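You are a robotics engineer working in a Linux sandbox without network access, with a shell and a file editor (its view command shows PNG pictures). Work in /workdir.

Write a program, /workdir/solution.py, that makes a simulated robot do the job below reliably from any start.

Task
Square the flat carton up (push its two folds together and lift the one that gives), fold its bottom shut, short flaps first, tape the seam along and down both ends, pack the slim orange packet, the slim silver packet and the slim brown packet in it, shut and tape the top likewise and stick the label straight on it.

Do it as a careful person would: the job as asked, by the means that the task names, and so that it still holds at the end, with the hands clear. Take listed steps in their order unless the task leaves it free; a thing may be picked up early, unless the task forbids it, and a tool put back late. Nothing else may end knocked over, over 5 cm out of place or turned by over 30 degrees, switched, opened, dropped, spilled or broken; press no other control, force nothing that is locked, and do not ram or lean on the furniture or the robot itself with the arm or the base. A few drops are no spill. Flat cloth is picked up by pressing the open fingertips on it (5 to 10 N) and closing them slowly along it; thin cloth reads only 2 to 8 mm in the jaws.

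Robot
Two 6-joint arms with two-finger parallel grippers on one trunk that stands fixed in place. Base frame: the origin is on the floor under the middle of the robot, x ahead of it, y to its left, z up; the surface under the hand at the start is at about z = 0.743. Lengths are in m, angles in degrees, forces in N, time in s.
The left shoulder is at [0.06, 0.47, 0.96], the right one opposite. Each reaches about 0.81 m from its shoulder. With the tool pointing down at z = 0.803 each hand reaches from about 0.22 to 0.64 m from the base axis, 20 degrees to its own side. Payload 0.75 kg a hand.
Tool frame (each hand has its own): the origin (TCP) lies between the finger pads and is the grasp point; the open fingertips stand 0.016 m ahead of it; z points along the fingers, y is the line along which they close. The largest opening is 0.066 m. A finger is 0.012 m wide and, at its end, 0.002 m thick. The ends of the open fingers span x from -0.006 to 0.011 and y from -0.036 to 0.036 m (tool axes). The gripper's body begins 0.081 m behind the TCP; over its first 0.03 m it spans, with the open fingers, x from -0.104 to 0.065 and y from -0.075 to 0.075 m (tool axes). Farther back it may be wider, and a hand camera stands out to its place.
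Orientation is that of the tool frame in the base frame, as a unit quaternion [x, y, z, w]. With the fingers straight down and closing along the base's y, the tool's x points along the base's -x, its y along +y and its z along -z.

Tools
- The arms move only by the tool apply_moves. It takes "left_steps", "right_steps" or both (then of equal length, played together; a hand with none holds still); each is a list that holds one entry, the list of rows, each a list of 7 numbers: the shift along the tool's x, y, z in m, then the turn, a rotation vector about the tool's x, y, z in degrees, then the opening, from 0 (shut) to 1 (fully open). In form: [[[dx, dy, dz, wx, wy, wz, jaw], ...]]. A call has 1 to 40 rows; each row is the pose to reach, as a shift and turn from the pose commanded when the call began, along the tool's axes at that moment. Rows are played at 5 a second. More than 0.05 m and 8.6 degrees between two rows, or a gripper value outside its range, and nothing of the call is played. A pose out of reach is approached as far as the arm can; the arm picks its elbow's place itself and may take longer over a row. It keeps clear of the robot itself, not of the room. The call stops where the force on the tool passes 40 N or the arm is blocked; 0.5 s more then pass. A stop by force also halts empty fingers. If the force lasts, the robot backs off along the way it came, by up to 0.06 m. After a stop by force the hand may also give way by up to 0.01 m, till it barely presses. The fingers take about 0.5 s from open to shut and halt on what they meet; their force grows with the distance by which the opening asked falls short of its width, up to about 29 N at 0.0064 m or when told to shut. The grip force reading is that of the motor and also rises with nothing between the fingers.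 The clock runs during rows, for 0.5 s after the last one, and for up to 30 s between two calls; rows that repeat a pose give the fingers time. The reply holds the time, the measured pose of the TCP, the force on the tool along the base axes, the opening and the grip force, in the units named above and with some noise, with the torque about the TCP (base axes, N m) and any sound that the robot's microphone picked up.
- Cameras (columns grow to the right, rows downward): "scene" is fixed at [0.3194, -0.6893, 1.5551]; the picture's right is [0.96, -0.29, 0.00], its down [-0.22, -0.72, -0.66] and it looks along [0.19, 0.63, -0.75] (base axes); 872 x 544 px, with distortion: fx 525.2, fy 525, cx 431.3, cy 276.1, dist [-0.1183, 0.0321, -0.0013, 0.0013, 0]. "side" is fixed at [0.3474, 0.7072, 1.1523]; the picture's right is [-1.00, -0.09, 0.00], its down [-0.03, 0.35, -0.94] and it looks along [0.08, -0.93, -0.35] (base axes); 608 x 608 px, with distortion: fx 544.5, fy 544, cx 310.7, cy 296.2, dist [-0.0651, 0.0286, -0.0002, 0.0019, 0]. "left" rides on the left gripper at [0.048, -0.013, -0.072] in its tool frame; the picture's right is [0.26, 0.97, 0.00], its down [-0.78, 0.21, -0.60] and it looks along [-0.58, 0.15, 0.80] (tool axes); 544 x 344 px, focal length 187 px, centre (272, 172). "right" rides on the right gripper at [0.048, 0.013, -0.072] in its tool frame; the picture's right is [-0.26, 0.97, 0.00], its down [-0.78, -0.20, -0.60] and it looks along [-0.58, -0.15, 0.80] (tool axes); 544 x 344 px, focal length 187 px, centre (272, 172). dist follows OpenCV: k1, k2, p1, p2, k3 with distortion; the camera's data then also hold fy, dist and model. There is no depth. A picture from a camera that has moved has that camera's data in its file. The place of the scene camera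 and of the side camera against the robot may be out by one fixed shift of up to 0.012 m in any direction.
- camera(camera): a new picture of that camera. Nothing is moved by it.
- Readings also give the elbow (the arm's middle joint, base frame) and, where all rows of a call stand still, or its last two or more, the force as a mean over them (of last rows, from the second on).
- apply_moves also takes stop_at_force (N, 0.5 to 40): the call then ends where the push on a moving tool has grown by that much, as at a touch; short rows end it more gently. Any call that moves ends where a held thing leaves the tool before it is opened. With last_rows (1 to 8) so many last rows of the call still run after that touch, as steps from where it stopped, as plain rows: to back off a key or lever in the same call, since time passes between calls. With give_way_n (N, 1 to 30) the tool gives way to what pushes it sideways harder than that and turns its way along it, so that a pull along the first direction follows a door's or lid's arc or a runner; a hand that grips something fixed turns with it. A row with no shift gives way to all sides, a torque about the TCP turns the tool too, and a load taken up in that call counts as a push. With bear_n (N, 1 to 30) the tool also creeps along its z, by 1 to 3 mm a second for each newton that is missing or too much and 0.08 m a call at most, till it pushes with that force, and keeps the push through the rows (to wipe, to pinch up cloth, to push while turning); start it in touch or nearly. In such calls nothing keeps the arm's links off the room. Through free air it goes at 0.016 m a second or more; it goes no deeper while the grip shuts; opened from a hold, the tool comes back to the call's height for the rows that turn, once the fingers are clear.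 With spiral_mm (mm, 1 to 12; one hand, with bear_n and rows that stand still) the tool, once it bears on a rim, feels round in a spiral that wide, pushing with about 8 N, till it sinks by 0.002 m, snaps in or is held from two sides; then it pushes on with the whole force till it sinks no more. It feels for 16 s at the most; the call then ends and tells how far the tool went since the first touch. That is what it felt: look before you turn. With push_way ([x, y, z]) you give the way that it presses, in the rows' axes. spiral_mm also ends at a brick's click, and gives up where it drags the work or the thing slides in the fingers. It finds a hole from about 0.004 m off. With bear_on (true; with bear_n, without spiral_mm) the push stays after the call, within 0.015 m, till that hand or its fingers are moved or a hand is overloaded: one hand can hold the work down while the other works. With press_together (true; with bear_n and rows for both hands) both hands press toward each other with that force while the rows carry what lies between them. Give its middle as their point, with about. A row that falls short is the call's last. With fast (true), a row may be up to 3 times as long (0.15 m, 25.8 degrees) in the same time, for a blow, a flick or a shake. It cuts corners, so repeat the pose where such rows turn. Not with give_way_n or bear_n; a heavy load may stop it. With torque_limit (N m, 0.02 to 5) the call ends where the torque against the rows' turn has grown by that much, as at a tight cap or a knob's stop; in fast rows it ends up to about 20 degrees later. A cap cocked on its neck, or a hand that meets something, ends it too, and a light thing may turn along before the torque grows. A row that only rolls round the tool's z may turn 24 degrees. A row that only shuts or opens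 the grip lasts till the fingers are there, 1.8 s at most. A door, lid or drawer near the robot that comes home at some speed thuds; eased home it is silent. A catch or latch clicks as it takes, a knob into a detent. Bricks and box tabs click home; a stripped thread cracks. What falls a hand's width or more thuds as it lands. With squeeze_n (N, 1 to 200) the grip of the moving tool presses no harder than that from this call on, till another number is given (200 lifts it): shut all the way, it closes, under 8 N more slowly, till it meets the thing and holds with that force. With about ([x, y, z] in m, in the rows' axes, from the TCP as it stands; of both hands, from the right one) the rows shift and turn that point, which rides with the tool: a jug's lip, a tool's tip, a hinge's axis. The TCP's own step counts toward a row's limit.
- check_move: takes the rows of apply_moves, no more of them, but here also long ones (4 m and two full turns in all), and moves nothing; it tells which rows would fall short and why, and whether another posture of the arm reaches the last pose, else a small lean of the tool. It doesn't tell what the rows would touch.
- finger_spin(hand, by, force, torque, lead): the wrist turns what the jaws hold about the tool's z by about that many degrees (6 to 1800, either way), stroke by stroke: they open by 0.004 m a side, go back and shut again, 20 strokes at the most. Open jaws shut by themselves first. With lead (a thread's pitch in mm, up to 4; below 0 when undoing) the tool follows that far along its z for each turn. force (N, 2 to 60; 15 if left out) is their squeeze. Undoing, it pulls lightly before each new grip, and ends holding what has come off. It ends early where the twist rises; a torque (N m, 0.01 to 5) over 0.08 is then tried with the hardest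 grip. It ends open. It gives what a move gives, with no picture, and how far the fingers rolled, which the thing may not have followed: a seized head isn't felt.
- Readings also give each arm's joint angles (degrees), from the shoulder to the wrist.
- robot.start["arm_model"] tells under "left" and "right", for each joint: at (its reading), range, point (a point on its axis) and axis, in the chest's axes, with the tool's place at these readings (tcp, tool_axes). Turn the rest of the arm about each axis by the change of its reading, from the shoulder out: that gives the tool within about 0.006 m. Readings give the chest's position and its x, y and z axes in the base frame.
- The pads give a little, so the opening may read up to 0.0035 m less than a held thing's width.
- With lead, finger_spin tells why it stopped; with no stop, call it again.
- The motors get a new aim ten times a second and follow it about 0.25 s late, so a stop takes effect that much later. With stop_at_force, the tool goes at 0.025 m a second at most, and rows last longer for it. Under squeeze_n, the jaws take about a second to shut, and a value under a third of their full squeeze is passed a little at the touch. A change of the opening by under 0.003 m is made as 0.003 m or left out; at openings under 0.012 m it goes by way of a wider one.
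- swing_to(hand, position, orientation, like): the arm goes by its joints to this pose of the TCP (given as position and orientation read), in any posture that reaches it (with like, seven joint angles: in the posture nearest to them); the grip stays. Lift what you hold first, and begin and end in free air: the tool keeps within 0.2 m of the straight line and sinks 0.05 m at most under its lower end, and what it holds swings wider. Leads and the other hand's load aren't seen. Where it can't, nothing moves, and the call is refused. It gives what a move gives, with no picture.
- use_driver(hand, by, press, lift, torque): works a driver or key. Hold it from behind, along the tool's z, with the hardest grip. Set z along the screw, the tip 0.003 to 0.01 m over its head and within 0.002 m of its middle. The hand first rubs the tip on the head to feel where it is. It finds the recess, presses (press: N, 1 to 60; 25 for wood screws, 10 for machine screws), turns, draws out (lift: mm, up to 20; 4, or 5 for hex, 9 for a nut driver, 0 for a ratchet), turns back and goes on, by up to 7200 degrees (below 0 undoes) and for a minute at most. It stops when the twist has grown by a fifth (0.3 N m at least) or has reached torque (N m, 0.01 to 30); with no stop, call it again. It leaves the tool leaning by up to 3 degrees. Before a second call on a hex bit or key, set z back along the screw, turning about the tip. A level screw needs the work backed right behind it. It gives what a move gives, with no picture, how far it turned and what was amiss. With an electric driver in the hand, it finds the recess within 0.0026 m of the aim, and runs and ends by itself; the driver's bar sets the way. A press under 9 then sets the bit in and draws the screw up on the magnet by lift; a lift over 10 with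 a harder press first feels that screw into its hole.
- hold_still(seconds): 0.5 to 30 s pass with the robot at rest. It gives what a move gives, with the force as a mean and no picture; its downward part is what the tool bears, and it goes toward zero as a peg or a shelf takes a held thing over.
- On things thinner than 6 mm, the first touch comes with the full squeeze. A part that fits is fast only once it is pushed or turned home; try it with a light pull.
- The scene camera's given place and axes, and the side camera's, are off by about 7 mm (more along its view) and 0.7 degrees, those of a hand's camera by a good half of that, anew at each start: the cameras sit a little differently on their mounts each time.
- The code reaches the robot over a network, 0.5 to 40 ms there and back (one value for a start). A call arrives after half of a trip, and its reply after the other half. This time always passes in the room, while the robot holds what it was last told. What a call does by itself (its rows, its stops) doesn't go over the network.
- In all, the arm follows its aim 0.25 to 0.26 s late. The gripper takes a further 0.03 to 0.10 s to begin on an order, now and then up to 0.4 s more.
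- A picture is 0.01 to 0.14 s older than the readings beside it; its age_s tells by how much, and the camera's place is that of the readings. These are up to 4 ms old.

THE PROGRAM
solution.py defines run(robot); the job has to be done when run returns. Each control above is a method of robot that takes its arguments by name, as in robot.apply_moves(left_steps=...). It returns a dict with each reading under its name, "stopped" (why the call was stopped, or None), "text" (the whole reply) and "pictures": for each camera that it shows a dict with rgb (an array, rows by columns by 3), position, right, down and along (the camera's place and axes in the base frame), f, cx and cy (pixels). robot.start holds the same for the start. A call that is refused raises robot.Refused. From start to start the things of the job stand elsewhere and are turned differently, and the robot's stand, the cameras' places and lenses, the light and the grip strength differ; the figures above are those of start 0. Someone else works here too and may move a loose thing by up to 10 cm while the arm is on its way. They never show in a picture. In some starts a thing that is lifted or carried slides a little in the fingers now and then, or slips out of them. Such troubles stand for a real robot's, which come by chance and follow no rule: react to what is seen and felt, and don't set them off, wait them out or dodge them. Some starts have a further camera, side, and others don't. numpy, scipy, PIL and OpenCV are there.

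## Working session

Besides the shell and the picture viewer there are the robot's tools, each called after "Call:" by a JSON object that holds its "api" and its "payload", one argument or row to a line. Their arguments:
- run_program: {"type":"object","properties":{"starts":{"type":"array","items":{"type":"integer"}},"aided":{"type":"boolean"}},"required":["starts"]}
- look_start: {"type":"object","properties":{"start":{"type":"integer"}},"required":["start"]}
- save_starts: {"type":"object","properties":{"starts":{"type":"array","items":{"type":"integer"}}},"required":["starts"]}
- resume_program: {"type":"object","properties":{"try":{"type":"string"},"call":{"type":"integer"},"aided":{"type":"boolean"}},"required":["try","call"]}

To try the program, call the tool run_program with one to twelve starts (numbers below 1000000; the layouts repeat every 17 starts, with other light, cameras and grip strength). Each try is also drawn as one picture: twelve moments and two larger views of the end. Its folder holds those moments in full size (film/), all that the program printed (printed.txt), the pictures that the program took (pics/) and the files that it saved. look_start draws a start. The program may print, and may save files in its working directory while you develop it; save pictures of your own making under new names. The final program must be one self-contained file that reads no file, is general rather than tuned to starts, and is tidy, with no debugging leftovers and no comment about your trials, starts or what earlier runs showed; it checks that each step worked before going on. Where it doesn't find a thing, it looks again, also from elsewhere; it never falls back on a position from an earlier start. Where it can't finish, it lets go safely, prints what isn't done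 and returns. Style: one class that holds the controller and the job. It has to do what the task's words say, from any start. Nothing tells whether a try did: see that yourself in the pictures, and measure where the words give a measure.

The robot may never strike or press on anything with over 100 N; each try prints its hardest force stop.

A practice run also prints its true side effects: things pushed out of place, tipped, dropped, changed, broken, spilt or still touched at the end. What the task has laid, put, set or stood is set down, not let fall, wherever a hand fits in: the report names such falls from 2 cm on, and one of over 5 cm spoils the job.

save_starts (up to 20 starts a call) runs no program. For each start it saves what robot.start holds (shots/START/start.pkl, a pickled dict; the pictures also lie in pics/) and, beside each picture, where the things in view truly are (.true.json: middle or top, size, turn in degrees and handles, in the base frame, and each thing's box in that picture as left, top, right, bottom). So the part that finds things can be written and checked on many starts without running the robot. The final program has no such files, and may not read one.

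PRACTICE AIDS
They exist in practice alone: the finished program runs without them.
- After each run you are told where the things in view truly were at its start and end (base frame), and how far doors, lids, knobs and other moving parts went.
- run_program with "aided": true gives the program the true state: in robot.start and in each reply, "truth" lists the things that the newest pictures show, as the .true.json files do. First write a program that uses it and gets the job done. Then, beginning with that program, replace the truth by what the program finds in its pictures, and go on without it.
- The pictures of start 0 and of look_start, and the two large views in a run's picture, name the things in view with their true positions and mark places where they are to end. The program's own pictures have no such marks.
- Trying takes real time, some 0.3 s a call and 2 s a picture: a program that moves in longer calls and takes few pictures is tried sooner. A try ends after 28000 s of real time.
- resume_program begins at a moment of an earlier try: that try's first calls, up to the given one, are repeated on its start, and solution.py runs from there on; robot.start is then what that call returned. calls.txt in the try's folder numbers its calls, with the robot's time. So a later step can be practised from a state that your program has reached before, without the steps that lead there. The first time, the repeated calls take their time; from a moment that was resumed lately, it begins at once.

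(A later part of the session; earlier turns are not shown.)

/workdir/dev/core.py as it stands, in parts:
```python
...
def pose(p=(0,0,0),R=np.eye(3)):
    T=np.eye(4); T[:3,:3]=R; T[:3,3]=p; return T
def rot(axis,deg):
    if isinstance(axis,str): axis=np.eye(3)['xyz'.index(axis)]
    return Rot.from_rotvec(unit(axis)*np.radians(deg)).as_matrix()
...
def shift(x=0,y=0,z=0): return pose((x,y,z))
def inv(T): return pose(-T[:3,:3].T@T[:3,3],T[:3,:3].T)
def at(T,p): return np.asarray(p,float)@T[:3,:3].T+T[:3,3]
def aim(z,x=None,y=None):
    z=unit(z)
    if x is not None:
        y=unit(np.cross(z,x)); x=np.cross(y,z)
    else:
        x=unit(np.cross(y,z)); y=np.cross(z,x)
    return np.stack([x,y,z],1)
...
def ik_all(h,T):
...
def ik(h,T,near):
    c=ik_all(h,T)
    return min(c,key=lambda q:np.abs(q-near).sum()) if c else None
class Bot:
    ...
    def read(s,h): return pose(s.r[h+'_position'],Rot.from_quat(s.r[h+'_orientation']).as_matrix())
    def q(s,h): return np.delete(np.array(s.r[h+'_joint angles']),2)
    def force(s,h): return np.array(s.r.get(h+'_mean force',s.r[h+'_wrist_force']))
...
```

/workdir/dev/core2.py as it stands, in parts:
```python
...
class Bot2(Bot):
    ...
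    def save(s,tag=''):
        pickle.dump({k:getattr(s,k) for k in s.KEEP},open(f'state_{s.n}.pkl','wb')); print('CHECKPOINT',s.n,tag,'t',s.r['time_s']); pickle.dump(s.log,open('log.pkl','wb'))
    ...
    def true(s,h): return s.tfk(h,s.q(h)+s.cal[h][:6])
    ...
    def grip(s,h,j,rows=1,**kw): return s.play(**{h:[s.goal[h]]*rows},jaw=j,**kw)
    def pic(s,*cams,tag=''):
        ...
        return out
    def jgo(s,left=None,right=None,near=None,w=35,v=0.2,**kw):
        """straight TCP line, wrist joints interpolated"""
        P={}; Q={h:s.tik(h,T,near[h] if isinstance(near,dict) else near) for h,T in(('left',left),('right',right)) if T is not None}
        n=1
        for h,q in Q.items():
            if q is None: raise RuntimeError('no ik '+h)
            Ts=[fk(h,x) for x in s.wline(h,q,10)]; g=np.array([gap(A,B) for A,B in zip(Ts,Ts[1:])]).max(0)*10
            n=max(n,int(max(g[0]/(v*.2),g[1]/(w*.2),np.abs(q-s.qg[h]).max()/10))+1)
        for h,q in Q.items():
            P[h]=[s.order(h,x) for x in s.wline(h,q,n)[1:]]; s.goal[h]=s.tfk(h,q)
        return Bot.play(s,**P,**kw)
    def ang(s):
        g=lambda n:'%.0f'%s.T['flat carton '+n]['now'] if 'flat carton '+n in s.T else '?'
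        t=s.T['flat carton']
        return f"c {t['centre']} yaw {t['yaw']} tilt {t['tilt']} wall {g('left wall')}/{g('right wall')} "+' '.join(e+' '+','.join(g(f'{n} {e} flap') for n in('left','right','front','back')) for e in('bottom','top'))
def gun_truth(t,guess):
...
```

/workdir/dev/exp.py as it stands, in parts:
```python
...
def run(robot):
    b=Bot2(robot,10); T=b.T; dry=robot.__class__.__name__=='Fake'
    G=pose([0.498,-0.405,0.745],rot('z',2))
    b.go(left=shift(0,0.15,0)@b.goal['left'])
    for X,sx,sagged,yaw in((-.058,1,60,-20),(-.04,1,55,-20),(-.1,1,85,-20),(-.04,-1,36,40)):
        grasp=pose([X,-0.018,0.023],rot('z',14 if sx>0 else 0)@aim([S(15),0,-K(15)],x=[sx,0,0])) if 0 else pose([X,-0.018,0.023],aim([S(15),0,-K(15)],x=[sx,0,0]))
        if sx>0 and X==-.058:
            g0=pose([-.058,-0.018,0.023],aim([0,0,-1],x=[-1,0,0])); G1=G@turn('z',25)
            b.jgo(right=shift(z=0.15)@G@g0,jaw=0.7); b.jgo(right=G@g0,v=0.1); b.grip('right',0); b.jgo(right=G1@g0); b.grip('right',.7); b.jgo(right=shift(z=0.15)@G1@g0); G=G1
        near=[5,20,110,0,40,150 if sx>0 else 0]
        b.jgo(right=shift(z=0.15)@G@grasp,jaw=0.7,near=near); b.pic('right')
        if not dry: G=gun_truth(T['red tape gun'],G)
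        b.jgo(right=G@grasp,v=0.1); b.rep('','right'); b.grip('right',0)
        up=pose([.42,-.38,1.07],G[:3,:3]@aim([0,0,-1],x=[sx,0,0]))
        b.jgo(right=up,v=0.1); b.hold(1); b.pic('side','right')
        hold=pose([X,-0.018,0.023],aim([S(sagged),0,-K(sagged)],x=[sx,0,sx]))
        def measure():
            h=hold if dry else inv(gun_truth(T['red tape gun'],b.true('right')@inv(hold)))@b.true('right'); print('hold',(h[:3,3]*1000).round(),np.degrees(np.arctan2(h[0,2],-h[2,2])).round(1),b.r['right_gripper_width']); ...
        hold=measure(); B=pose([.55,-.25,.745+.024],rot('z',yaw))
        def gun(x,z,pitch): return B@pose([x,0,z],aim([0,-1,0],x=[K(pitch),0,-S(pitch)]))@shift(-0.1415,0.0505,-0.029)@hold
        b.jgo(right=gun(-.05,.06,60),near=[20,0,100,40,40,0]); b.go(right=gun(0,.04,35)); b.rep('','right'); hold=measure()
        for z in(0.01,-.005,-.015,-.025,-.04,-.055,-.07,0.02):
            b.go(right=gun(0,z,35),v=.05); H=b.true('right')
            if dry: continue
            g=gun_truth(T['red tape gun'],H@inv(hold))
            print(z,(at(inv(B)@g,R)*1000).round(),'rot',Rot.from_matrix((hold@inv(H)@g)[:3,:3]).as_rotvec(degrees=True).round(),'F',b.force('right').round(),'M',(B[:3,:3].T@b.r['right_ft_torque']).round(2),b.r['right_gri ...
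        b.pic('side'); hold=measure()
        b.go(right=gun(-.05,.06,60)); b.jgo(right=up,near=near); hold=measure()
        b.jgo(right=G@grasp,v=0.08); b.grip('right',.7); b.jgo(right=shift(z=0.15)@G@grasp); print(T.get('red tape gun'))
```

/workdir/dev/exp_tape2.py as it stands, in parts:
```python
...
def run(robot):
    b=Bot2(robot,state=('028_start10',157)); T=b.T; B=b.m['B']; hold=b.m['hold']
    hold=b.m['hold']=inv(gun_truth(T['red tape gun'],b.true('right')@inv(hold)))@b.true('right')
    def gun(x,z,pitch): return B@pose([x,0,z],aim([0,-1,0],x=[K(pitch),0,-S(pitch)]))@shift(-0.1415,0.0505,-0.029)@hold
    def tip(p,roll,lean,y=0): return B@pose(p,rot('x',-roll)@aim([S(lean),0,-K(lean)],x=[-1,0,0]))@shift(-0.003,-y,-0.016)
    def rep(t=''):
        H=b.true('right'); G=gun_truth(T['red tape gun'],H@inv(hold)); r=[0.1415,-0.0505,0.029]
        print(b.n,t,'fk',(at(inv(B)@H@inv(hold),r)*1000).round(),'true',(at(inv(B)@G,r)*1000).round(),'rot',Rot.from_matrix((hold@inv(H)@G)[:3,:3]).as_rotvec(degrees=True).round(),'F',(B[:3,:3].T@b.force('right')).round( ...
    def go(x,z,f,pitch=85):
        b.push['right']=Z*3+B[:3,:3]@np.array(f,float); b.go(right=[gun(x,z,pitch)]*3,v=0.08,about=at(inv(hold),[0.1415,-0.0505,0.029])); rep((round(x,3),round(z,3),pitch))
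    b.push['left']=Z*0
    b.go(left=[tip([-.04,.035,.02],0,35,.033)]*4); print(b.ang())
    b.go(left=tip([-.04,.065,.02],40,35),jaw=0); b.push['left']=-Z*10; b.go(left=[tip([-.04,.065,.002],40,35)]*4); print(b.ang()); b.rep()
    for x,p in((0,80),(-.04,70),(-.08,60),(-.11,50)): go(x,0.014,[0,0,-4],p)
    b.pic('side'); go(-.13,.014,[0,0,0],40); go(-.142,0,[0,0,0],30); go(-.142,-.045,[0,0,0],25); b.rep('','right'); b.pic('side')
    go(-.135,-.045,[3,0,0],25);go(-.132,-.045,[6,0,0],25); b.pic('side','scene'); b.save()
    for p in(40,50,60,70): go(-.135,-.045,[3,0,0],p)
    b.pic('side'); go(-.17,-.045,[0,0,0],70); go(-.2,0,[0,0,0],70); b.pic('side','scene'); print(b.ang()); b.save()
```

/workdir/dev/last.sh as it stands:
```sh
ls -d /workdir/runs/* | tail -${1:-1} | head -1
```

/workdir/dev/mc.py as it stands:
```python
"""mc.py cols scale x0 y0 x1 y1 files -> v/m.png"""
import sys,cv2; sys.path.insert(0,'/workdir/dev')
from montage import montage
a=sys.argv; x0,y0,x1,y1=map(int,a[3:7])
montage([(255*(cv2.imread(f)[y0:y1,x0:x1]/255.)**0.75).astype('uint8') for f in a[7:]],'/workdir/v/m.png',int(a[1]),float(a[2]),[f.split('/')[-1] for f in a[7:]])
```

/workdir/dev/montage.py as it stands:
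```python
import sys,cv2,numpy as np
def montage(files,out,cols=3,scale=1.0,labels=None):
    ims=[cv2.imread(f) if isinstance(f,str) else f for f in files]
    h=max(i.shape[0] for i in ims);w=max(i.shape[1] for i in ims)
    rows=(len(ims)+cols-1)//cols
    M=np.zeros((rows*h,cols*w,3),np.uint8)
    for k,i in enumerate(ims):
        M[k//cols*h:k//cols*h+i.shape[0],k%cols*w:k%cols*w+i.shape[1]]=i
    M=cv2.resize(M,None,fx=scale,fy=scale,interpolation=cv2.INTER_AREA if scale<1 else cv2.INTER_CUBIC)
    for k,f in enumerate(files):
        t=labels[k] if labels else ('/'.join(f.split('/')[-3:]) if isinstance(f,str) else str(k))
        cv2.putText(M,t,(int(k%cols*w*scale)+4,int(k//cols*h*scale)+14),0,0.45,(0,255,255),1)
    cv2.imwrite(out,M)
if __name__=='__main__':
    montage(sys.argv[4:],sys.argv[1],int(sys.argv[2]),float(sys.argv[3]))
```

```bash
cd /workdir/dev; sed -i 's/near=None,w=35,v=0.2,/near=None,w=35,v=0.17,/' core2.py; sed -i '/^core.LO/d' exp.py; python dry.py; grep " r p" /tmp/dry/out.txt
```

```text
10  r p 0.455,-0.446,0.769 e 0,2,1 r 0.0,-0.4,0.3 F 0,0,0 w 46.2 q -2,25,119,22,26,141
17  r p 0.416,-0.194,0.952 e -0,1,2 r 0.1,-0.4,0.1 F 0,0,0 w 0.0 q 47,4,129,-101,32,59
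34  r p 0.471,-0.438,0.770 e 1,2,2 r 0.0,-0.4,0.3 F 0,0,0 w 46.2 q -1,27,115,21,28,144Traceback (most recent call last):
  File "/workdir/dev/dry.py", line 44, in <module>
    g={}; exec(compile(src,'/workdir/dev/exp.py','exec'),g); f=Fake(start,m and f'/workdir/runs/{m.group(1)}/state_{m.group(2)}.pkl'); g['run'](f); print('dry ok',round(f.t),file=out)
                                                                                                                                       ~~~~~~~~^^^
  File "/workdir/dev/exp.py", line 25, in run
    b.jgo(right=gun(-.05,.06,60),near=[20,0,100,40,40,0]); b.go(right=gun(0,.04,35)); b.rep('','right'); hold=measure()
                                                           ~~~~^^^^^^^^^^^^^^^^^^^^^
  File "/workdir/dev/core.py", line 118, in go
    return s.play(**P,**kw)
           ~~~~~~^^^^^^^^^^
  File "/workdir/dev/core2.py", line 42, in play
    if q is None or np.abs(q-s.qg[h]).max()>40: raise RuntimeError(f'no ik {h} {T[:3,3]} {s.qg[h]} {q}')
                                                ^^^^^^^^^^^^^^^^^^^^^^^^^^^^^^^^^^^^^^^^^^^^^^^^^^^^^^^^
RuntimeError: no ik right [ 0.438  -0.2029  0.9711] [ 35.2089  -0.2898 118.0913 -16.6518  14.2447 -32.2323] [ 37.935    0.7362 122.8213 -66.3035  10.3482  15.2595]
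```

```bash
cd /workdir/dev; sed -i 's/b.go(right=gun(0,.04,35))/b.jgo(right=gun(0,.04,35),near=[20,0,100,0,80,0])/; s/b.go(right=gun(-.05,.06,60)); b.jgo/b.jgo(right=gun(-.05,.06,60),near=[20,0,100,0,80,0]); b.jgo/; s/,-20)/,-38)/g' exp.py; python - <<'EOF'
s=open('/workdir/dev/core.py').read()
s=s.replace("    c=ik_all(h,T)\n","    c=[q for q in ik_all(h,T) if q[4]*near[4]>0]\n")
open('/workdir/dev/core.py','w').write(s)
EOF
python dry.py; grep " r p" /tmp/dry/out.txt
```

```text
dry ok 176
10  r p 0.455,-0.446,0.769 e 0,2,1 r 0.0,-0.4,0.3 F 0,0,0 w 46.2 q -2,25,119,22,26,141
17  r p 0.439,-0.155,0.954 e -0,1,4 r 0.2,-0.6,0.1 F 0,0,0 w 0.0 q 54,17,110,-76,51,48
34  r p 0.471,-0.438,0.770 e 1,2,2 r 0.0,-0.4,0.3 F 0,0,0 w 46.2 q -1,27,115,21,28,144
41  r p 0.451,-0.164,0.944 e -0,1,4 r 0.2,-0.6,0.1 F 0,0,0 w 0.0 q 51,16,114,-87,45,57
58  r p 0.417,-0.465,0.769 e -0,1,1 r -0.0,-0.2,0.3 F 0,0,0 w 46.2 q -5,21,127,28,23,132
65  r p 0.413,-0.133,0.979 e 0,2,5 r 0.4,-0.9,0.4 F 0,0,0 w 0.0 q 61,27,83,-52,83,27
82  r p 0.472,-0.438,0.770 e 1,2,2 r 0.1,-0.5,0.2 F 0,0,0 w 46.2 q -1,27,115,21,28,-36
89  r p 0.448,-0.330,0.943 e 1,-1,3 r 0.5,-0.5,-0.5 F 0,0,0 w 0.0 q -8,28,100,70,92,-8
```

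Call:
{"api": "run_program", "payload": {
  "starts": [10],
  "aided": true
}}

```text
start 10: the program ran to its end; ended at 104 s after 57 calls; force stops 0; side effects: none; picture: runs/029_start10/film.png
truly, at the start (base frame, m): flat carton middle [0.413, 0.0, 0.746], turned -82.0 degrees; slim orange packet middle [0.299, 0.311, 0.756], turned 91.0 degrees; flat carton inside top [0.369, -0.006, 0.833], turned -82.0 degrees; slim silver packet middle [0.405, 0.243, 0.756], turned -92.0 degrees; slim brown packet middle [0.491, 0.248, 0.756], turned -85.0 degrees; label middle [0.588, 0.278, 0.82], turned -69.0 degrees; flat carton left bottom flap middle [0.319, 0.022, 0.753], turned to 0.0 degrees (shut 90.0, open 0.0); flat carton front bottom flap middle [0.32, -0.013, 0.746], turned to 0.0 degrees (shut 90.0, open 0.0); flat carton left wall middle [0.408, 0.035, 0.753], turned to 2.0 degrees (shut 90.0, open 0.0); flat carton back bottom flap middle [0.344, -0.181, 0.756], turned to 0.0 degrees (shut 90.0, open 0.0); flat carton back wall middle [0.437, -0.168, 0.756], turned to 178.0 degrees (shut 90.0, open 0.0); flat carton left top flap middle [0.497, 0.047, 0.753], turned to 0.0 degrees (shut 90.0, open 0.0); flat carton front top flap middle [0.506, 0.013, 0.746], turned to 0.0 degrees (shut 90.0, open 0.0); flat carton right bottom flap middle [0.352, -0.215, 0.749], turned to -0.0 degrees (shut 90.0, open 0.0); flat carton right wall middle [0.441, -0.203, 0.749], turned to 2.0 degrees (shut 90.0, open 0.0); flat carton back top flap middle [0.529, -0.155, 0.756], turned to 0.0 degrees (shut 90.0, open 0.0)
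truly, at the end (base frame, m): flat carton middle [0.413, 0.0, 0.746], turned -82.0 degrees; slim orange packet middle [0.299, 0.311, 0.756], turned 91.0 degrees; flat carton inside top [0.369, -0.006, 0.833], turned -82.0 degrees; slim silver packet middle [0.405, 0.243, 0.756], turned -92.0 degrees; slim brown packet middle [0.491, 0.248, 0.756], turned -85.0 degrees; label middle [0.588, 0.278, 0.82], turned -69.0 degrees; red tape gun middle [0.497, -0.39, 0.774], turned 25.0 degrees; flat carton right bottom flap middle [0.352, -0.215, 0.749], turned to 0.0 degrees (shut 90.0, open 0.0); flat carton right wall middle [0.441, -0.203, 0.749], turned to 2.0 degrees (shut 90.0, open 0.0); block holder middle [0.527, -0.694, 0.755], turned 5.0 degrees; flat carton back bottom flap middle [0.344, -0.181, 0.756], turned to 0.0 degrees (shut 90.0, open 0.0); flat carton back wall middle [0.437, -0.168, 0.756], turned to 178.0 degrees (shut 90.0, open 0.0); flat carton right top flap middle [0.531, -0.19, 0.749], turned to -0.0 degrees (shut 90.0, open 0.0); flat carton back top flap middle [0.529, -0.155, 0.756], turned to 0.4 degrees (shut 90.0, open 0.0); label feeder middle [0.612, 0.288, 0.782], turned -69.0 degrees; printing block middle [0.413, -0.824, 0.768], turned -79.0 degrees
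truly, parts that move: flat carton left bottom flap turns from 90 (shut) to 0 (open) degrees: 0 at the start, 0 to 0 on the way, 0 at the end; flat carton front bottom flap turns from 90 (shut) to 0 (open) degrees: 0 at the start, 0 to 0 on the way, 0 at the end; flat carton left wall turns from 90 (shut) to 0 (open) degrees: 2 at the start, 2 to 2 on the way, 2 at the end; flat carton back bottom flap turns from 90 (shut) to 0 (open) degrees: 0 at the start, 0 to 0 on the way, 0 at the end; flat carton back wall turns from 90 (shut) to 0 (open) degrees: 178 at the start, 178 to 178 on the way, 178 at the end; flat carton left top flap turns from 90 (shut) to 0 (open) degrees: 0 at the start, 0 to 0 on the way, 0 at the end; flat carton front top flap turns from 90 (shut) to 0 (open) degrees: 0 at the start, 0 to 0 on the way, 0 at the end; flat carton right bottom flap turns from 90 (shut) to 0 (open) degrees: -0 at the start, -0 to -0 on the way, 0 at the end
/workdir/dev/core2.py:103: RuntimeWarning: invalid value encountered in arccos
  return np.r_[(R@[-.0927,-.0178,0]-(h-c))*1000/.4,(np.degrees(np.arccos(R[2,2]))-t['tilt'])/.3,(X[1]*np.cos(y)-X[0]*np.sin(y))*57/(.3*np.hypot(*X[:2])+.01),(np.abs(R[2])@t['size']-np.ptp(t['foot_top_z']))*1000/.6]
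must not contain infs or NaNs")
ValueError: array must not contain infs or NaNs
```

```bash
cd /workdir; cat $(sh dev/last.sh)/out.txt | cut -c1-160; ls $(sh dev/last.sh)/p*.png | wc -l
```

```text
10  r p 0.457,-0.436,0.772 e 4,5,4 r 1.3,-0.7,0.0 F 1,0,1 w 46.6 q -1,25,119,24,26,140
hold [-57. -17.  22.] 52.0 0.0218
17  r p 0.441,-0.156,0.954 e 0,0,4 r 1.5,0.3,-0.4 F 1,1,-2 w 21.8 q 52,14,116,-88,43,57
hold [-57. -18.  23.] 51.9 0.0218
0.01 [-2.  2. 12.] rot [-0. -0.  0.] F [ 2.  1. -2.] M [0.01 0.4  0.03] 0.0218
-0.005 [-2.  4. -2.] rot [-0.  0.  0.] F [ 1.  1. -2.] M [-0.02  0.34  0.05] 0.0218
-0.015 [ 1.  5. -5.] rot [-1.  0. -0.] F [-0. -2.  2.] M [-0.01 -0.15  0.01] 0.0218
-0.025 [ 6.  7. -5.] rot [-1. -0.  1.] F [0. 0. 4.] M [-0.11 -0.61  0.  ] 0.0218
-0.04 [15.  8. -6.] rot [-0. -0.  5.] F [-1. -0.  6.] M [-0.17 -0.96 -0.04] 0.0224
-0.055 [22. 10. -5.] rot [-1. -1.  7.] F [-3. -1. 11.] M [-0.01 -1.72 -0.08] 0.0231
-0.07 [27. 10. -5.] rot [-7. -3.  9.] F [-0. -1. 10.] M [ 0.04 -1.92  0.21] 0.0248
0.02 [-4. -3. 19.] rot [-0. -1. -0.] F [-1. -0. -7.] M [ 0.08  0.3  -0.03] 0.0218
hold [-58. -18.  21.] 50.8 0.0218
hold [-58. -17.  20.] 50.8 0.0218
{'name': 'red tape gun', 'centre': [0.496, -0.394, 0.774], 'size': [0.307, 0.125, 0.058], 'yaw': 26.0, 'tilt': 0, 'foot_top_z': [0.745, 0.803], 'handles': [[0.4
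34  r p 0.472,-0.421,0.773 e 4,6,5 r 1.2,-0.7,0.2 F -0,-0,1 w 45.6 q 1,27,115,22,28,146
hold [-38. -17.  25.] 36.1 0.0218
41  r p 0.452,-0.168,0.942 e 0,0,3 r 1.2,0.6,-0.4 F 1,1,-2 w 21.8 q 44,14,126,-133,38,96
hold [-38. -19.  26.] 37.7 0.0218
0.01 [-3.  2. 10.] rot [-0.  0. -0.] F [ 0. -1. -2.] M [-0.04  0.28  0.06] 0.0218
-0.005 [-3.  1. -4.] rot [ 0.  0. -0.] F [ 0.  1. -2.] M [-0.05  0.25  0.02] 0.0218
-0.015 [ 0.  4. -5.] rot [-0. -0. -0.] F [ 0. -2.  3.] M [-0.06 -0.38 -0.07] 0.0218
-0.025 [ 5.  6. -5.] rot [ 0. -1.  2.] F [-3. -1.  4.] M [-0.09 -0.67 -0.08] 0.0221
-0.04 [13.  9. -5.] rot [-0. -2.  5.] F [-1. -2.  6.] M [-0.07 -0.78 -0.02] 0.0224
-0.055 [19. 12. -5.] rot [-2. -2.  8.] F [-2. -0.  9.] M [-0.08 -1.33 -0.06] 0.0235
-0.07 [27.  6. -5.] rot [-6. -5. 12.] F [-1.  0. 10.] M [ 0.01 -1.63  0.11] 0.0252
0.02 [-4. -2. 18.] rot [-0. -0.  0.] F [ 0.  1. -7.] M [ 0.05  0.23 -0.03] 0.0218
hold [-39. -19.  25.] 37.5 0.0218
hold [-41. -18.  23.] 42.8 0.0218
{'name': 'red tape gun', 'centre': [0.497, -0.39, 0.774], 'size': [0.307, 0.125, 0.058], 'yaw': 25.0, 'tilt': 0, 'foot_top_z': [0.745, 0.803], 'handles': [[0.42
    a = toarray(a)
    raise ValueError(
        "array must not contain infs or NaNs")
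ValueError: array must not contain infs or NaNs

9
```

```bash
cd /workdir; sed -i 's/np.arccos(R\[2,2\])/np.arccos(np.clip(R[2,2],-1,1))/' dev/core2.py
ls runs/029_start10/p*.png; python dev/montage.py v/m.png 3 0.9 $(ls runs/029_start10/p*.png | head -4)
```

```text
runs/029_start10/p009_right_.png
runs/029_start10/p014_side_.png
runs/029_start10/p015_right_.png
runs/029_start10/p026_side_.png
runs/029_start10/p033_right_.png
runs/029_start10/p038_side_.png
runs/029_start10/p039_right_.png
runs/029_start10/p050_side_.png
runs/029_start10/p057_right_.png
```

View /workdir/v/m.png

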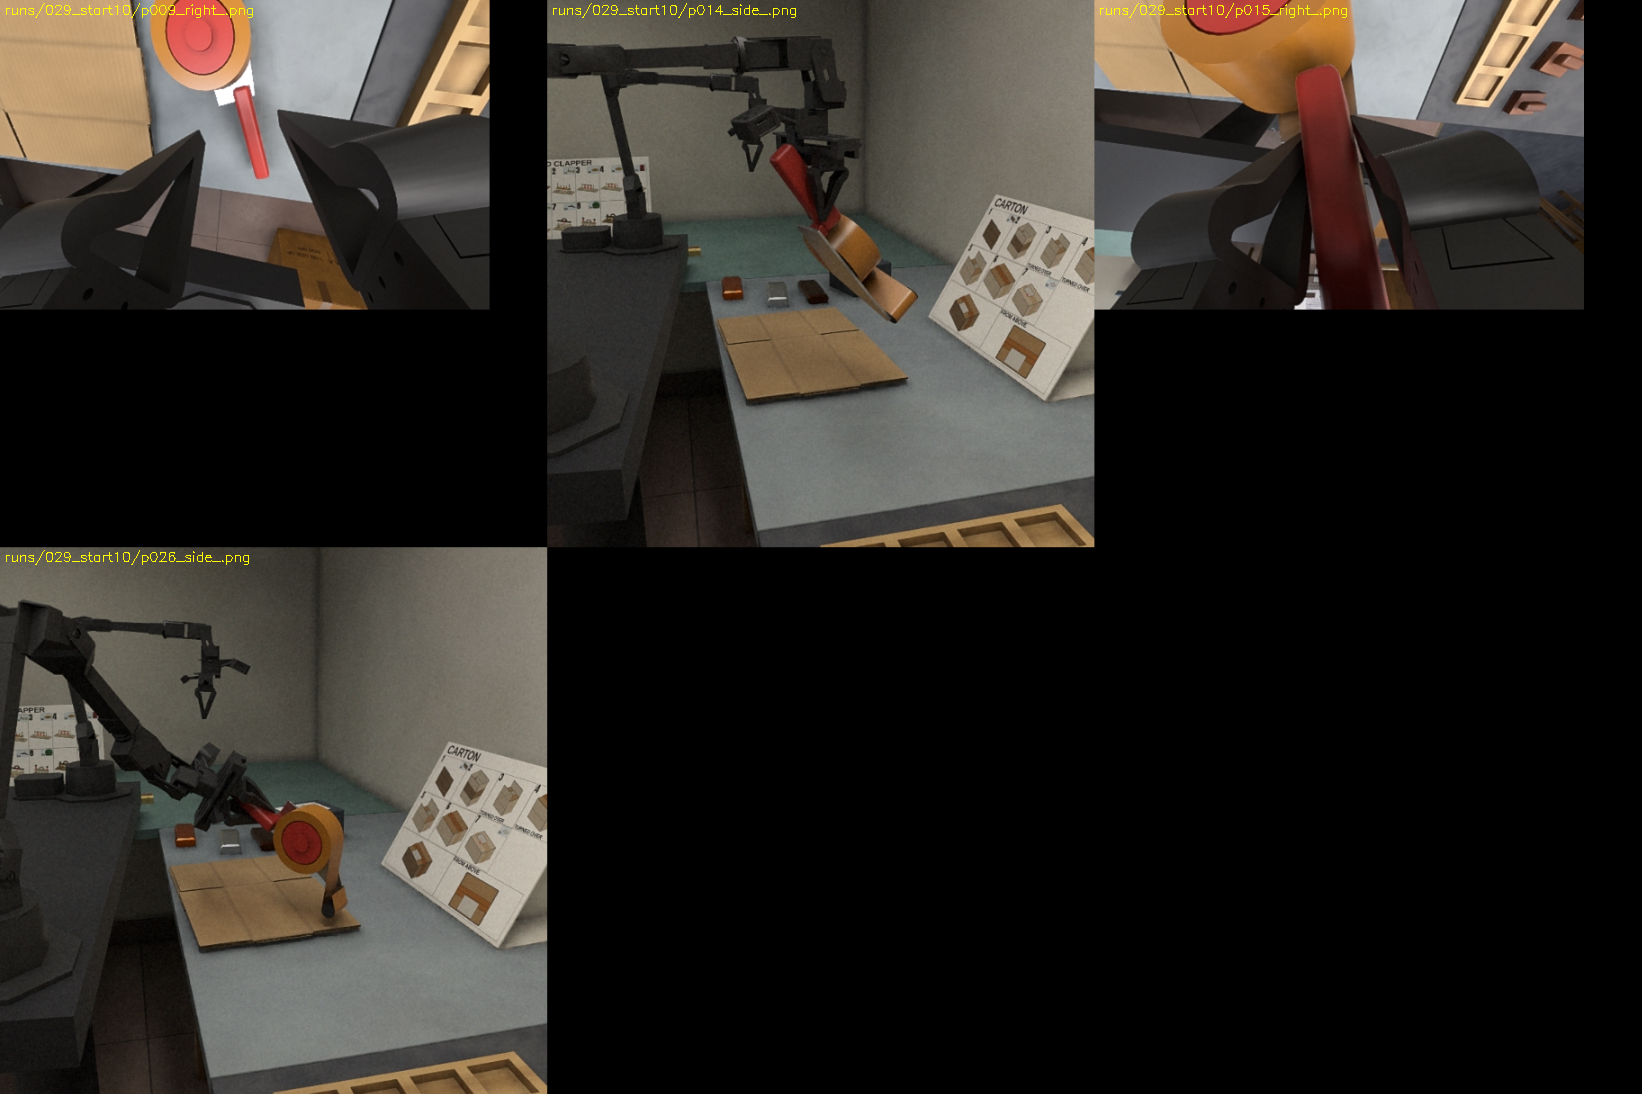

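```bash
cd /workdir/dev; cat > exp.py <<'EOF'
from core2 import *
S=lambda a:np.sin(np.radians(a)); K=lambda a:np.cos(np.radians(a))
R=[0.1415,-0.0505,0.029]
def run(robot):
    b=Bot2(robot,state=('026_start10',128)); T=b.T; B=b.m['B']; dry=robot.__class__.__name__=='Fake'
    G=pose([0.498,-0.405,0.745],rot('z',2))
    grasp=G@pose([-.058,-0.018,0.023],rot('z',6)@aim([S(10),0,-K(10)],x=[1,0,0])); near=[5,20,110,0,40,150]
    b.jgo(right=shift(z=0.15)@grasp,jaw=0.7,near=near); b.jgo(right=grasp,v=0.1); b.rep('','right'); b.grip('right',0)
    up=pose([.42,-.42,1.07],aim([0,0,-1],x=grasp[:3,0])); b.jgo(right=up,v=0.1); b.m.update(up=up,grasp=grasp)
    hold=pose([-.058,-0.018,0.023],aim([S(52),0,-K(52)],x=[1,0,1]))
    def measure():
        h=hold if dry else inv(gun_truth(T['red tape gun'],b.true('right')@inv(hold)))@b.true('right'); print('hold',(h[:3,3]*1000).round(),np.degrees(np.arctan2(h[0,2],-h[2,2])).round(1)); b.m['hold']=h; return h
    b.pic('right'); hold=measure()
    def gun(x,z,pitch): return B@pose([x,0,z],aim([0,-1,0],x=[K(pitch),0,-S(pitch)]))@shift(-0.1415,0.0505,-0.029)@hold
    def tip(p,roll,lean,y=0): return B@pose(p,rot('x',-roll)@aim([S(lean),0,-K(lean)],x=[-1,0,0]))@shift(-0.003,-y,-0.016)
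    def rep(t=''):
        H=b.true('right'); G=H@inv(hold) if dry else gun_truth(T['red tape gun'],H@inv(hold))
        print(b.n,t,'fk',(at(inv(B)@H@inv(hold),R)*1000).round(),'true',(at(inv(B)@G,R)*1000).round(),'rot',Rot.from_matrix((hold@inv(H)@G)[:3,:3]).as_rotvec(degrees=True).round(),'F',(B[:3,:3].T@b.force('right')).round(),'M',(B[:3,:3].T@b.r['right_ft_torque']).round(2)[1],T['flat carton']['centre'][:2],b.q('right').round()[3:])
    def go(x,z,f,pitch=80):
        b.push['right']=Z*3+B[:3,:3]@np.array(f,float); b.go(right=[gun(x,z,pitch)]*3,v=0.08,about=at(inv(hold),R)); rep((round(x,3),round(z,3),pitch))
    b.push['right']=Z*3
    b.jgo(right=shift(0,-0.1,0)@gun(0.17,0.0,80)); b.go(right=gun(0.16,-0.045,80)); hold=measure(); b.pic('side','left','right'); b.save()
    go(.135,-.045,[0,0,0]); go(.11,-.045,[-6,0,0]); go(.125,-.01,[-3,0,1]); go(.13,.016,[0,0,1]); go(.11,.016,[0,0,0]); go(.1,.014,[0,0,-4]); go(.05,.014,[0,0,-4]); b.pic('side','left')
    b.push['left']=Z*0
    b.go(left=[tip([-.04,.035,.02],0,35,.033)]*4); print(b.ang())
    b.go(left=tip([-.04,.065,.02],40,35),jaw=0); b.push['left']=-Z*10; b.go(left=[tip([-.04,.065,.002],40,35)]*4); print(b.ang()); b.save()
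    for x,p in((0,70),(-.06,60),(-.11,50)): go(x,0.014,[0,0,-4],p)
    b.pic('side'); go(-.13,.016,[0,0,0],45); go(-.142,0,[0,0,0],40); go(-.142,-.045,[0,0,0],35); b.pic('scene')
    go(-.135,-.045,[3,0,0],35);go(-.12,-.045,[6,0,0],35); b.pic('side','scene'); b.save()
    for p in(50,60,70): go(-.135,-.045,[3,0,0],p)
    b.pic('side'); go(-.17,-.045,[0,0,0],70); go(-.2,0,[0,0,0],70); b.pic('side','scene'); print(b.ang()); b.save()
EOF
python dry.py; grep -o "\[[^[]*$" /tmp/dry/out.txt | cut -c1-18| tr '\n' ' '
```

```text
Traceback (most recent call last):
  File "/workdir/dev/dry.py", line 44, in <module>
    g={}; exec(compile(src,'/workdir/dev/exp.py','exec'),g); f=Fake(start,m and f'/workdir/runs/{m.group(1)}/state_{m.group(2)}.pkl'); g['run'](f); print('dry ok',round(f.t),file=out)
                                                                                                                                       ~~~~~~~~^^^
  File "/workdir/dev/exp.py", line 8, in run
    b.jgo(right=shift(z=0.15)@grasp,jaw=0.7,near=near); b.jgo(right=grasp,v=0.1); b.rep('','right'); b.grip('right',0)
    ~~~~~^^^^^^^^^^^^^^^^^^^^^^^^^^^^^^^^^^^^^^^^^^^^^
  File "/workdir/dev/core2.py", line 88, in jgo
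    if q is None: raise RuntimeError('no ik '+h)
                  ^^^^^^^^^^^^^^^^^^^^^^^^^^^^^^
RuntimeError: no ik right
```

```bash
cd /workdir/dev; sed -i "s/rot('z',6)@aim/rot('z',-4)@aim/; s/near=\[5,20,110,0,40,150\]/near=[5,20,110,0,40,-150]/" exp.py; python dry.py 2>&1 | tail -4; grep -o "\[[^[]*$" /tmp/dry/out.txt | cut -c1-18| tr '\n' ' '; head -1 /tmp/dry/out.txt
```

```text
dry ok 53
[-58. -18.  23.] 5 [-58. -18.  23.] 5 [ 22.  64. -39.] [ 21.  62. -37.] [ 21.  71. -36.] [ 20.  79. -34.] [ 19.  75. -33.] [ 18.  74. -33.] [ 15.  69. -28.] [0.387, -0.168, 0. [0.387, -0.168, 0. [ -4.  59. -14.] [-27.  60.   7.] [-45.  68.  21.] [-51.  72.  25.] [-57.  75.  31.] [-64.  74.  40.] [-64.  73.  40.] [-65.  71.  40.] [-50.  64.  32.] [-37.  58.  24.] [-22.  54.  13.] [-25.  57.  19.] [-24.  67.  18.] [0.387, -0.168, 0. 130  r p 0.441,-0.426,0.769 e 1,-1,1 r -0.2,-0.1,-0.1 F 0,0,0 w 46.2 q 5,25,118,1,30,-164
```

Call:
{"api": "resume_program", "payload": {
  "try": "runs/026_start10",
  "call": 128,
  "aided": true
}}

```text
start 10: the program ran to its end; ended at 284 s after 42 calls; force stops 0; side effects: parcel back bottom is still touched; parcel gun is still touched; picture: runs/030_start10/film.png
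truly, at the start (base frame, m): flat carton middle [0.413, 0.0, 0.746], turned -82.0 degrees; slim orange packet middle [0.299, 0.311, 0.756], turned 91.0 degrees; flat carton inside top [0.369, -0.006, 0.833], turned -82.0 degrees; slim silver packet middle [0.405, 0.243, 0.756], turned -92.0 degrees; slim brown packet middle [0.491, 0.248, 0.756], turned -85.0 degrees; label middle [0.588, 0.278, 0.82], turned -69.0 degrees; flat carton left bottom flap middle [0.319, 0.022, 0.753], turned to 0.0 degrees (shut 90.0, open 0.0); flat carton front bottom flap middle [0.32, -0.013, 0.746], turned to 0.0 degrees (shut 90.0, open 0.0); flat carton left wall middle [0.408, 0.035, 0.753], turned to 2.0 degrees (shut 90.0, open 0.0); flat carton back bottom flap middle [0.344, -0.181, 0.756], turned to 0.0 degrees (shut 90.0, open 0.0); flat carton back wall middle [0.437, -0.168, 0.756], turned to 178.0 degrees (shut 90.0, open 0.0); flat carton left top flap middle [0.497, 0.047, 0.753], turned to 0.0 degrees (shut 90.0, open 0.0); flat carton front top flap middle [0.506, 0.013, 0.746], turned to 0.0 degrees (shut 90.0, open 0.0); flat carton right bottom flap middle [0.352, -0.215, 0.749], turned to -0.0 degrees (shut 90.0, open 0.0); flat carton right wall middle [0.441, -0.203, 0.749], turned to 2.0 degrees (shut 90.0, open 0.0); flat carton back top flap middle [0.529, -0.155, 0.756], turned to 0.0 degrees (shut 90.0, open 0.0)
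truly, at the end (base frame, m): flat carton middle [0.385, -0.168, 0.881], turned -26.0 degrees; slim orange packet middle [0.299, 0.311, 0.756], turned 91.0 degrees; flat carton inside top [0.422, -0.09, 0.926], turned -26.0 degrees; slim silver packet middle [0.405, 0.243, 0.756], turned -92.0 degrees; slim brown packet middle [0.491, 0.248, 0.756], turned -85.0 degrees; label middle [0.588, 0.278, 0.82], turned -69.0 degrees; flat carton back bottom flap middle [0.442, -0.051, 0.931], turned to 90.4 degrees (shut 90.0, open 0.0); flat carton left bottom flap middle [0.352, -0.057, 0.927], turned to 91.3 degrees (shut 90.0, open 0.0); flat carton back wall middle [0.461, -0.012, 0.881], turned to 90.6 degrees (shut 90.0, open 0.0); red tape gun middle [0.241, -0.008, 1.077], turned -26.0 degrees; flat carton left wall middle [0.313, -0.038, 0.881], turned to 89.4 degrees (shut 90.0, open 0.0); flat carton front bottom flap middle [0.403, -0.129, 0.931], turned to 90.3 degrees (shut 90.0, open 0.0); flat carton right bottom flap middle [0.494, -0.124, 0.927], turned to 91.6 degrees (shut 90.0, open 0.0); flat carton back top flap middle [0.461, -0.012, 0.787], turned to -0.0 degrees (shut 90.0, open 0.0); flat carton left top flap middle [0.313, -0.038, 0.791], turned to -0.0 degrees (shut 90.0, open 0.0); flat carton right wall middle [0.533, -0.143, 0.881], turned to 89.4 degrees (shut 90.0, open 0.0)
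truly, parts that move: flat carton left bottom flap turns from 90 (shut) to 0 (open) degrees: 0 at the start, 0 to 91.7 on the way, 91.3 at the end; flat carton front bottom flap turns from 90 (shut) to 0 (open) degrees: 0 at the start, -0.1 to 90.4 on the way, 90.3 at the end; flat carton left wall turns from 90 (shut) to 0 (open) degrees: 2 at the start, 2 to 89.5 on the way, 89.4 at the end; flat carton back bottom flap turns from 90 (shut) to 0 (open) degrees: 0 at the start, 0 to 90.4 on the way, 90.4 at the end; flat carton back wall turns from 90 (shut) to 0 (open) degrees: 178 at the start, 90.5 to 178 on the way, 90.6 at the end; flat carton left top flap turns from 90 (shut) to 0 (open) degrees: 0 at the start, 0 to 0 on the way, -0 at the end; flat carton front top flap turns from 90 (shut) to 0 (open) degrees: 0 at the start, -0.2 to 3 on the way, 2 at the end; flat carton right bottom flap turns from 90 (shut) to 0 (open) degrees: -0 at the start, -0 to 91.6 on the way, 91.6 at the end
```

```bash
cd /workdir; cat $(sh dev/last.sh)/out.txt | cut -c1-170; python dev/mc.py 5 1.1 130 130 430 400 $(sh dev/last.sh)/p*side*.png; cp v/m.png v/m1.png;  python dev/mc.py 3 1.5 380 100 700 380 $(sh dev/last.sh)/p*scene*.png
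```

```text
130  r p 0.441,-0.424,0.766 e 0,1,-2 r -0.1,0.4,0.3 F 1,0,2 w 46.6 q 6,25,118,1,30,-165
hold [-61. -19.  17.] 48.9
hold [-61. -18.  19.] 48.3
CHECKPOINT 138  t 248.7
139 (0.135, -0.045, 80) fk [135.  -2. -49.] true [137.  -3. -49.] rot [-2. -0.  0.] F [ 5.  5. -2.] M 0.1 [0.386, -0.168] [ 25.  61. -44.]
   >> 140 heard: rip
140 (0.11, -0.045, 80) fk [124.  -5. -47.] true [137.  -5. -47.] rot [0. 0. 4.] F [11.  5. -3.] M -0.8 [0.386, -0.168] [ 23.  58. -43.]
141 (0.125, -0.01, 80) fk [123.  -0.  -8.] true [136.  -2.  -9.] rot [-2. -0.  4.] F [-2. -5. -7.] M -0.24 [0.385, -0.169] [ 23.  67. -41.]
142 (0.13, 0.016, 80) fk [128.  -1.  17.] true [130.  -2.  17.] rot [-1.  0.  1.] F [-4. -5. -8.] M 0.13 [0.385, -0.169] [ 23.  74. -38.]
   >> 143 heard: rip
143 (0.11, 0.016, 80) fk [110.  -1.  14.] true [113.  -2.  13.] rot [-2.  0.  1.] F [ 5.  5. -0.] M 0.18 [0.385, -0.169] [ 21.  71. -37.]
144 (0.1, 0.014, 80) fk [104.  -2.  13.] true [107.  -2.  13.] rot [-0.  0.  1.] F [3. 3. 3.] M -0.06 [0.385, -0.169] [ 21.  69. -37.]
   >> 145 heard: rip
145 (0.05, 0.014, 80) fk [54. -0. 13.] true [56. -1. 14.] rot [-2.  0.  0.] F [3. 4. 3.] M -0.12 [0.385, -0.169] [ 18.  64. -32.]
c [0.385, -0.168, 0.881] yaw -26.0 tilt 90 wall 89/89 bottom 92,92,90,90 top -0,0,2,0
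c [0.385, -0.168, 0.881] yaw -26.0 tilt 90 wall 89/89 bottom 92,92,90,90 top -0,0,2,-0
CHECKPOINT 150  t 262.9
   >> 151 heard: rip
151 (0, 0.014, 70) fk [ 3. -0. 13.] true [ 6. -0. 13.] rot [-1.  0.  1.] F [1. 4. 2.] M 0.08 [0.385, -0.168] [ -2.  55. -18.]
   >> 152 heard: rip
152 (-0.06, 0.014, 60) fk [-60.  -3.  13.] true [-58.  -4.  12.] rot [-2.  0.  0.] F [0. 1. 1.] M 0.08 [0.385, -0.168] [-27.  56.   5.]
   >> 153 heard: rip
153 (-0.11, 0.014, 50) fk [-107.   -2.   12.] true [-103.   -4.   13.] rot [-0. -0.  1.] F [ 1. -3. -1.] M -0.16 [0.385, -0.168] [-46.  63.  20.]
155 (-0.13, 0.016, 45) fk [-132.   -1.   13.] true [-131.   -3.   14.] rot [-0.  0. -0.] F [ 2. -4. -6.] M 0.37 [0.385, -0.168] [-52.  68.  25.]
156 (-0.142, 0, 40) fk [-144.   -2.   -2.] true [-142.   -3.   -1.] rot [-1.  0.  0.] F [-0.  0. -3.] M 0.4 [0.385, -0.168] [-58.  71.  30.]
157 (-0.142, -0.045, 35) fk [-145.    1.  -47.] true [-144.   -1.  -47.] rot [-1.  0. -0.] F [ 0.  0. -3.] M 0.39 [0.385, -0.168] [-65.  70.  40.]
159 (-0.135, -0.045, 35) fk [-137.    1.  -50.] true [-137.   -0.  -52.] rot [-0.  0. -1.] F [-5.  5. -4.] M 0.62 [0.385, -0.168] [-65.  69.  40.]
160 (-0.12, -0.045, 35) fk [-122.    0.  -51.] true [-137.   -4.  -66.] rot [-0. -0. -6.] F [-6.  4. -5.] M 0.91 [0.385, -0.168] [-65.  67.  40.]
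CHECKPOINT 162  t 275.9
163 (-0.135, -0.045, 50) fk [-127.   -2.  -48.] true [-143.   -3.  -59.] rot [ 1. -0. -6.] F [-0.  0. -6.] M 0.3 [0.385, -0.168] [-51.  60.  32.]
164 (-0.135, -0.045, 60) fk [-132.    1.  -46.] true [-150.   -1.  -53.] rot [ 0. -0. -6.] F [-2.  0. -5.] M 0.29 [0.385, -0.168] [-38.  54.  24.]
165 (-0.135, -0.045, 70) fk [-136.    2.  -42.] true [-156.   -2.  -45.] rot [ 0. -1. -6.] F [-3.  0. -4.] M 0.35 [0.385, -0.168] [-22.  49.  13.]
167 (-0.17, -0.045, 70) fk [-171.   -1.  -48.] true [-176.   -3.  -50.] rot [ 1. -0. -2.] F [ 1. -4. -6.] M 0.26 [0.385, -0.168] [-26.  52.  19.]
   >> 168 heard: snap
168 (-0.2, 0, 70) fk [-201.   -2.   -2.] true [-204.   -3.   -5.] rot [ 1. -0. -2.] F [ 1. -4. -6.] M 0.19 [0.385, -0.168] [-25.  62.  18.]
c [0.385, -0.168, 0.881] yaw -26.0 tilt 90 wall 89/89 bottom 91,92,90,90 top -0,0,2,-0
CHECKPOINT 170  t 283.6
```

View /workdir/v/m1.png

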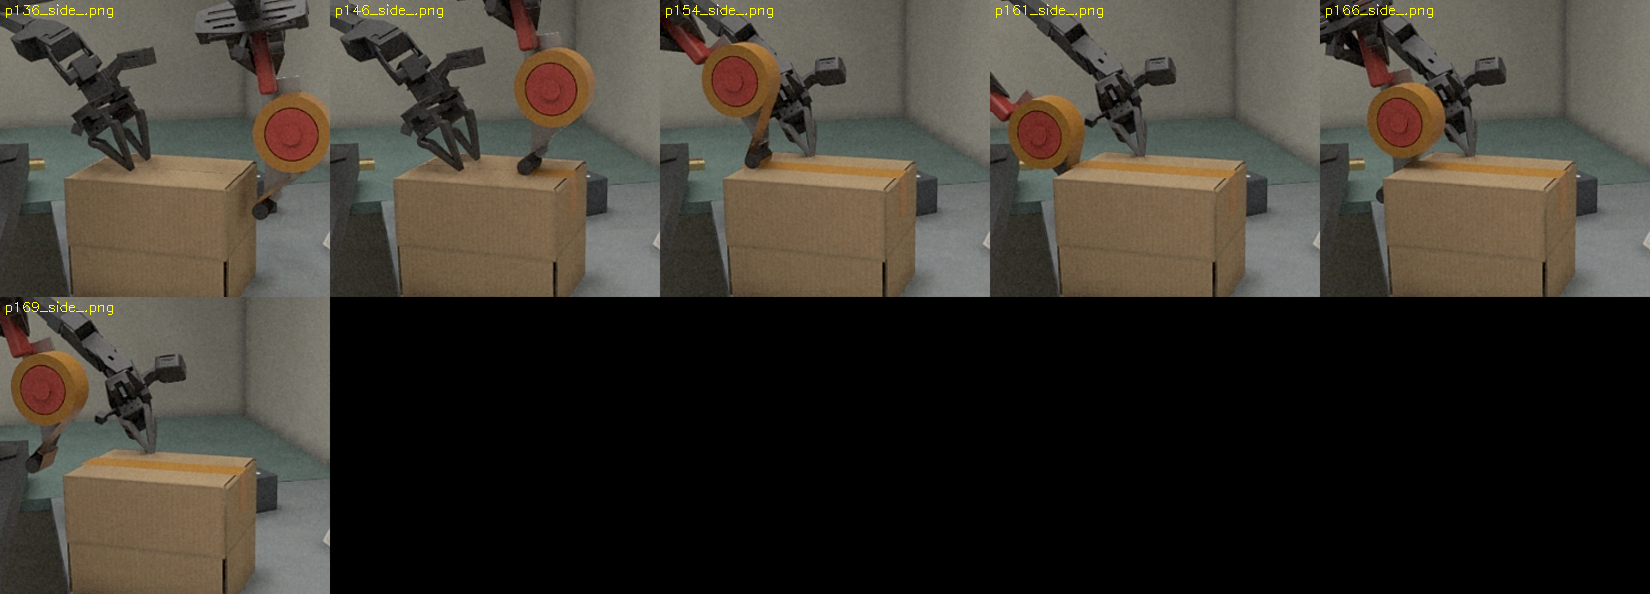

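View /workdir/v/m.png

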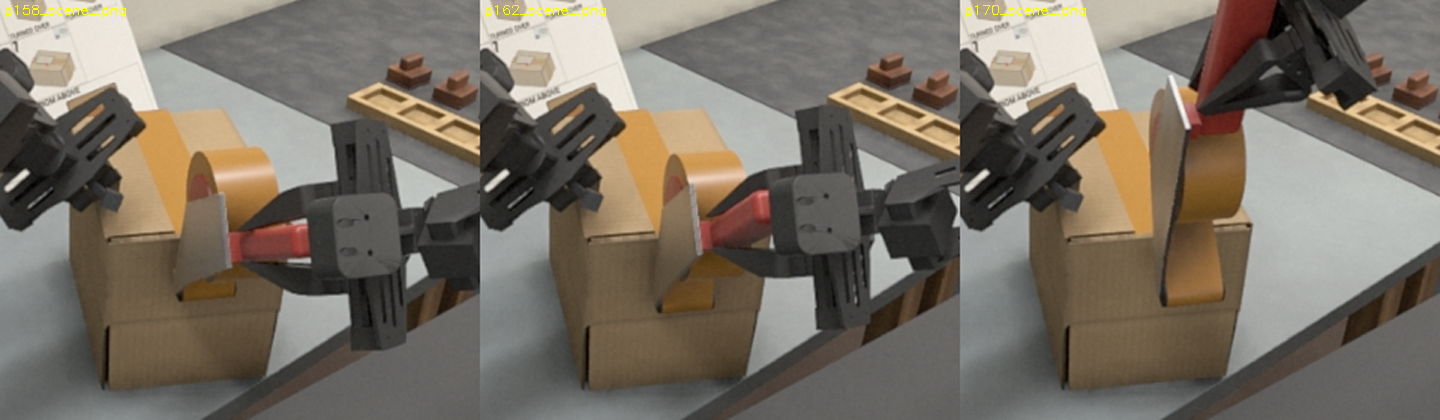

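```bash
cd /workdir/dev; python - <<'EOF'
s=open('exp.py').read()
s=s.replace("'026_start10',128","'030_start10',150")
a=s.index("    G=pose"); e=s.index("    def measure")
s=s[:a]+"    hold=b.m['hold']\n"+s[e:]
s=s.replace("    b.pic('right'); hold=measure()\n","")
a=s.index("    b.push['right']=Z*3\n")
s=s[:a]+'''    for x,p in((-.11,50),): go(x,0.014,[0,0,-4],p)
    go(-.13,.016,[0,0,0],40); go(-.142,0,[0,0,0],30); go(-.14,-.02,[0,0,0],27)
    go(-.13,-.02,[4,0,0],27);go(-.12,-.02,[7,0,0],27); go(-.12,-.03,[7,0,0],27); go(-.12,-.04,[7,0,0],27); go(-.12,-.05,[7,0,0],27); go(-.12,-.06,[7,0,0],27); b.save()
    for x in(-.15,-.17,-.19,-.21,-.23): go(x,-.045,[0,0,0],50)
    b.jgo(right=shift(0,-.16,.05)@b.goal['right']); b.pic('scene'); print(b.ang())
    b.jgo(right=shift(z=.05)@b.m['up'],near=[5,20,110,0,40,-150]); b.jgo(right=b.m['grasp'],v=.08); b.push['right']=Z*0; b.grip('right',.7,3); b.jgo(right=shift(z=0.15)@b.m['grasp']); print(T['red tape gun'])
    b.push['left']=Z*0; b.go(left=[tip([-.04,.065,.02],40,35)]*4+[tip([-.04,.15,.05],40,35)]); b.pic('scene'); print(b.ang()); b.save()
'''
open('exp.py','w').write(s)
EOF
python dry.py 2>&1 | tail -14
```

```text
dry ok 38
```

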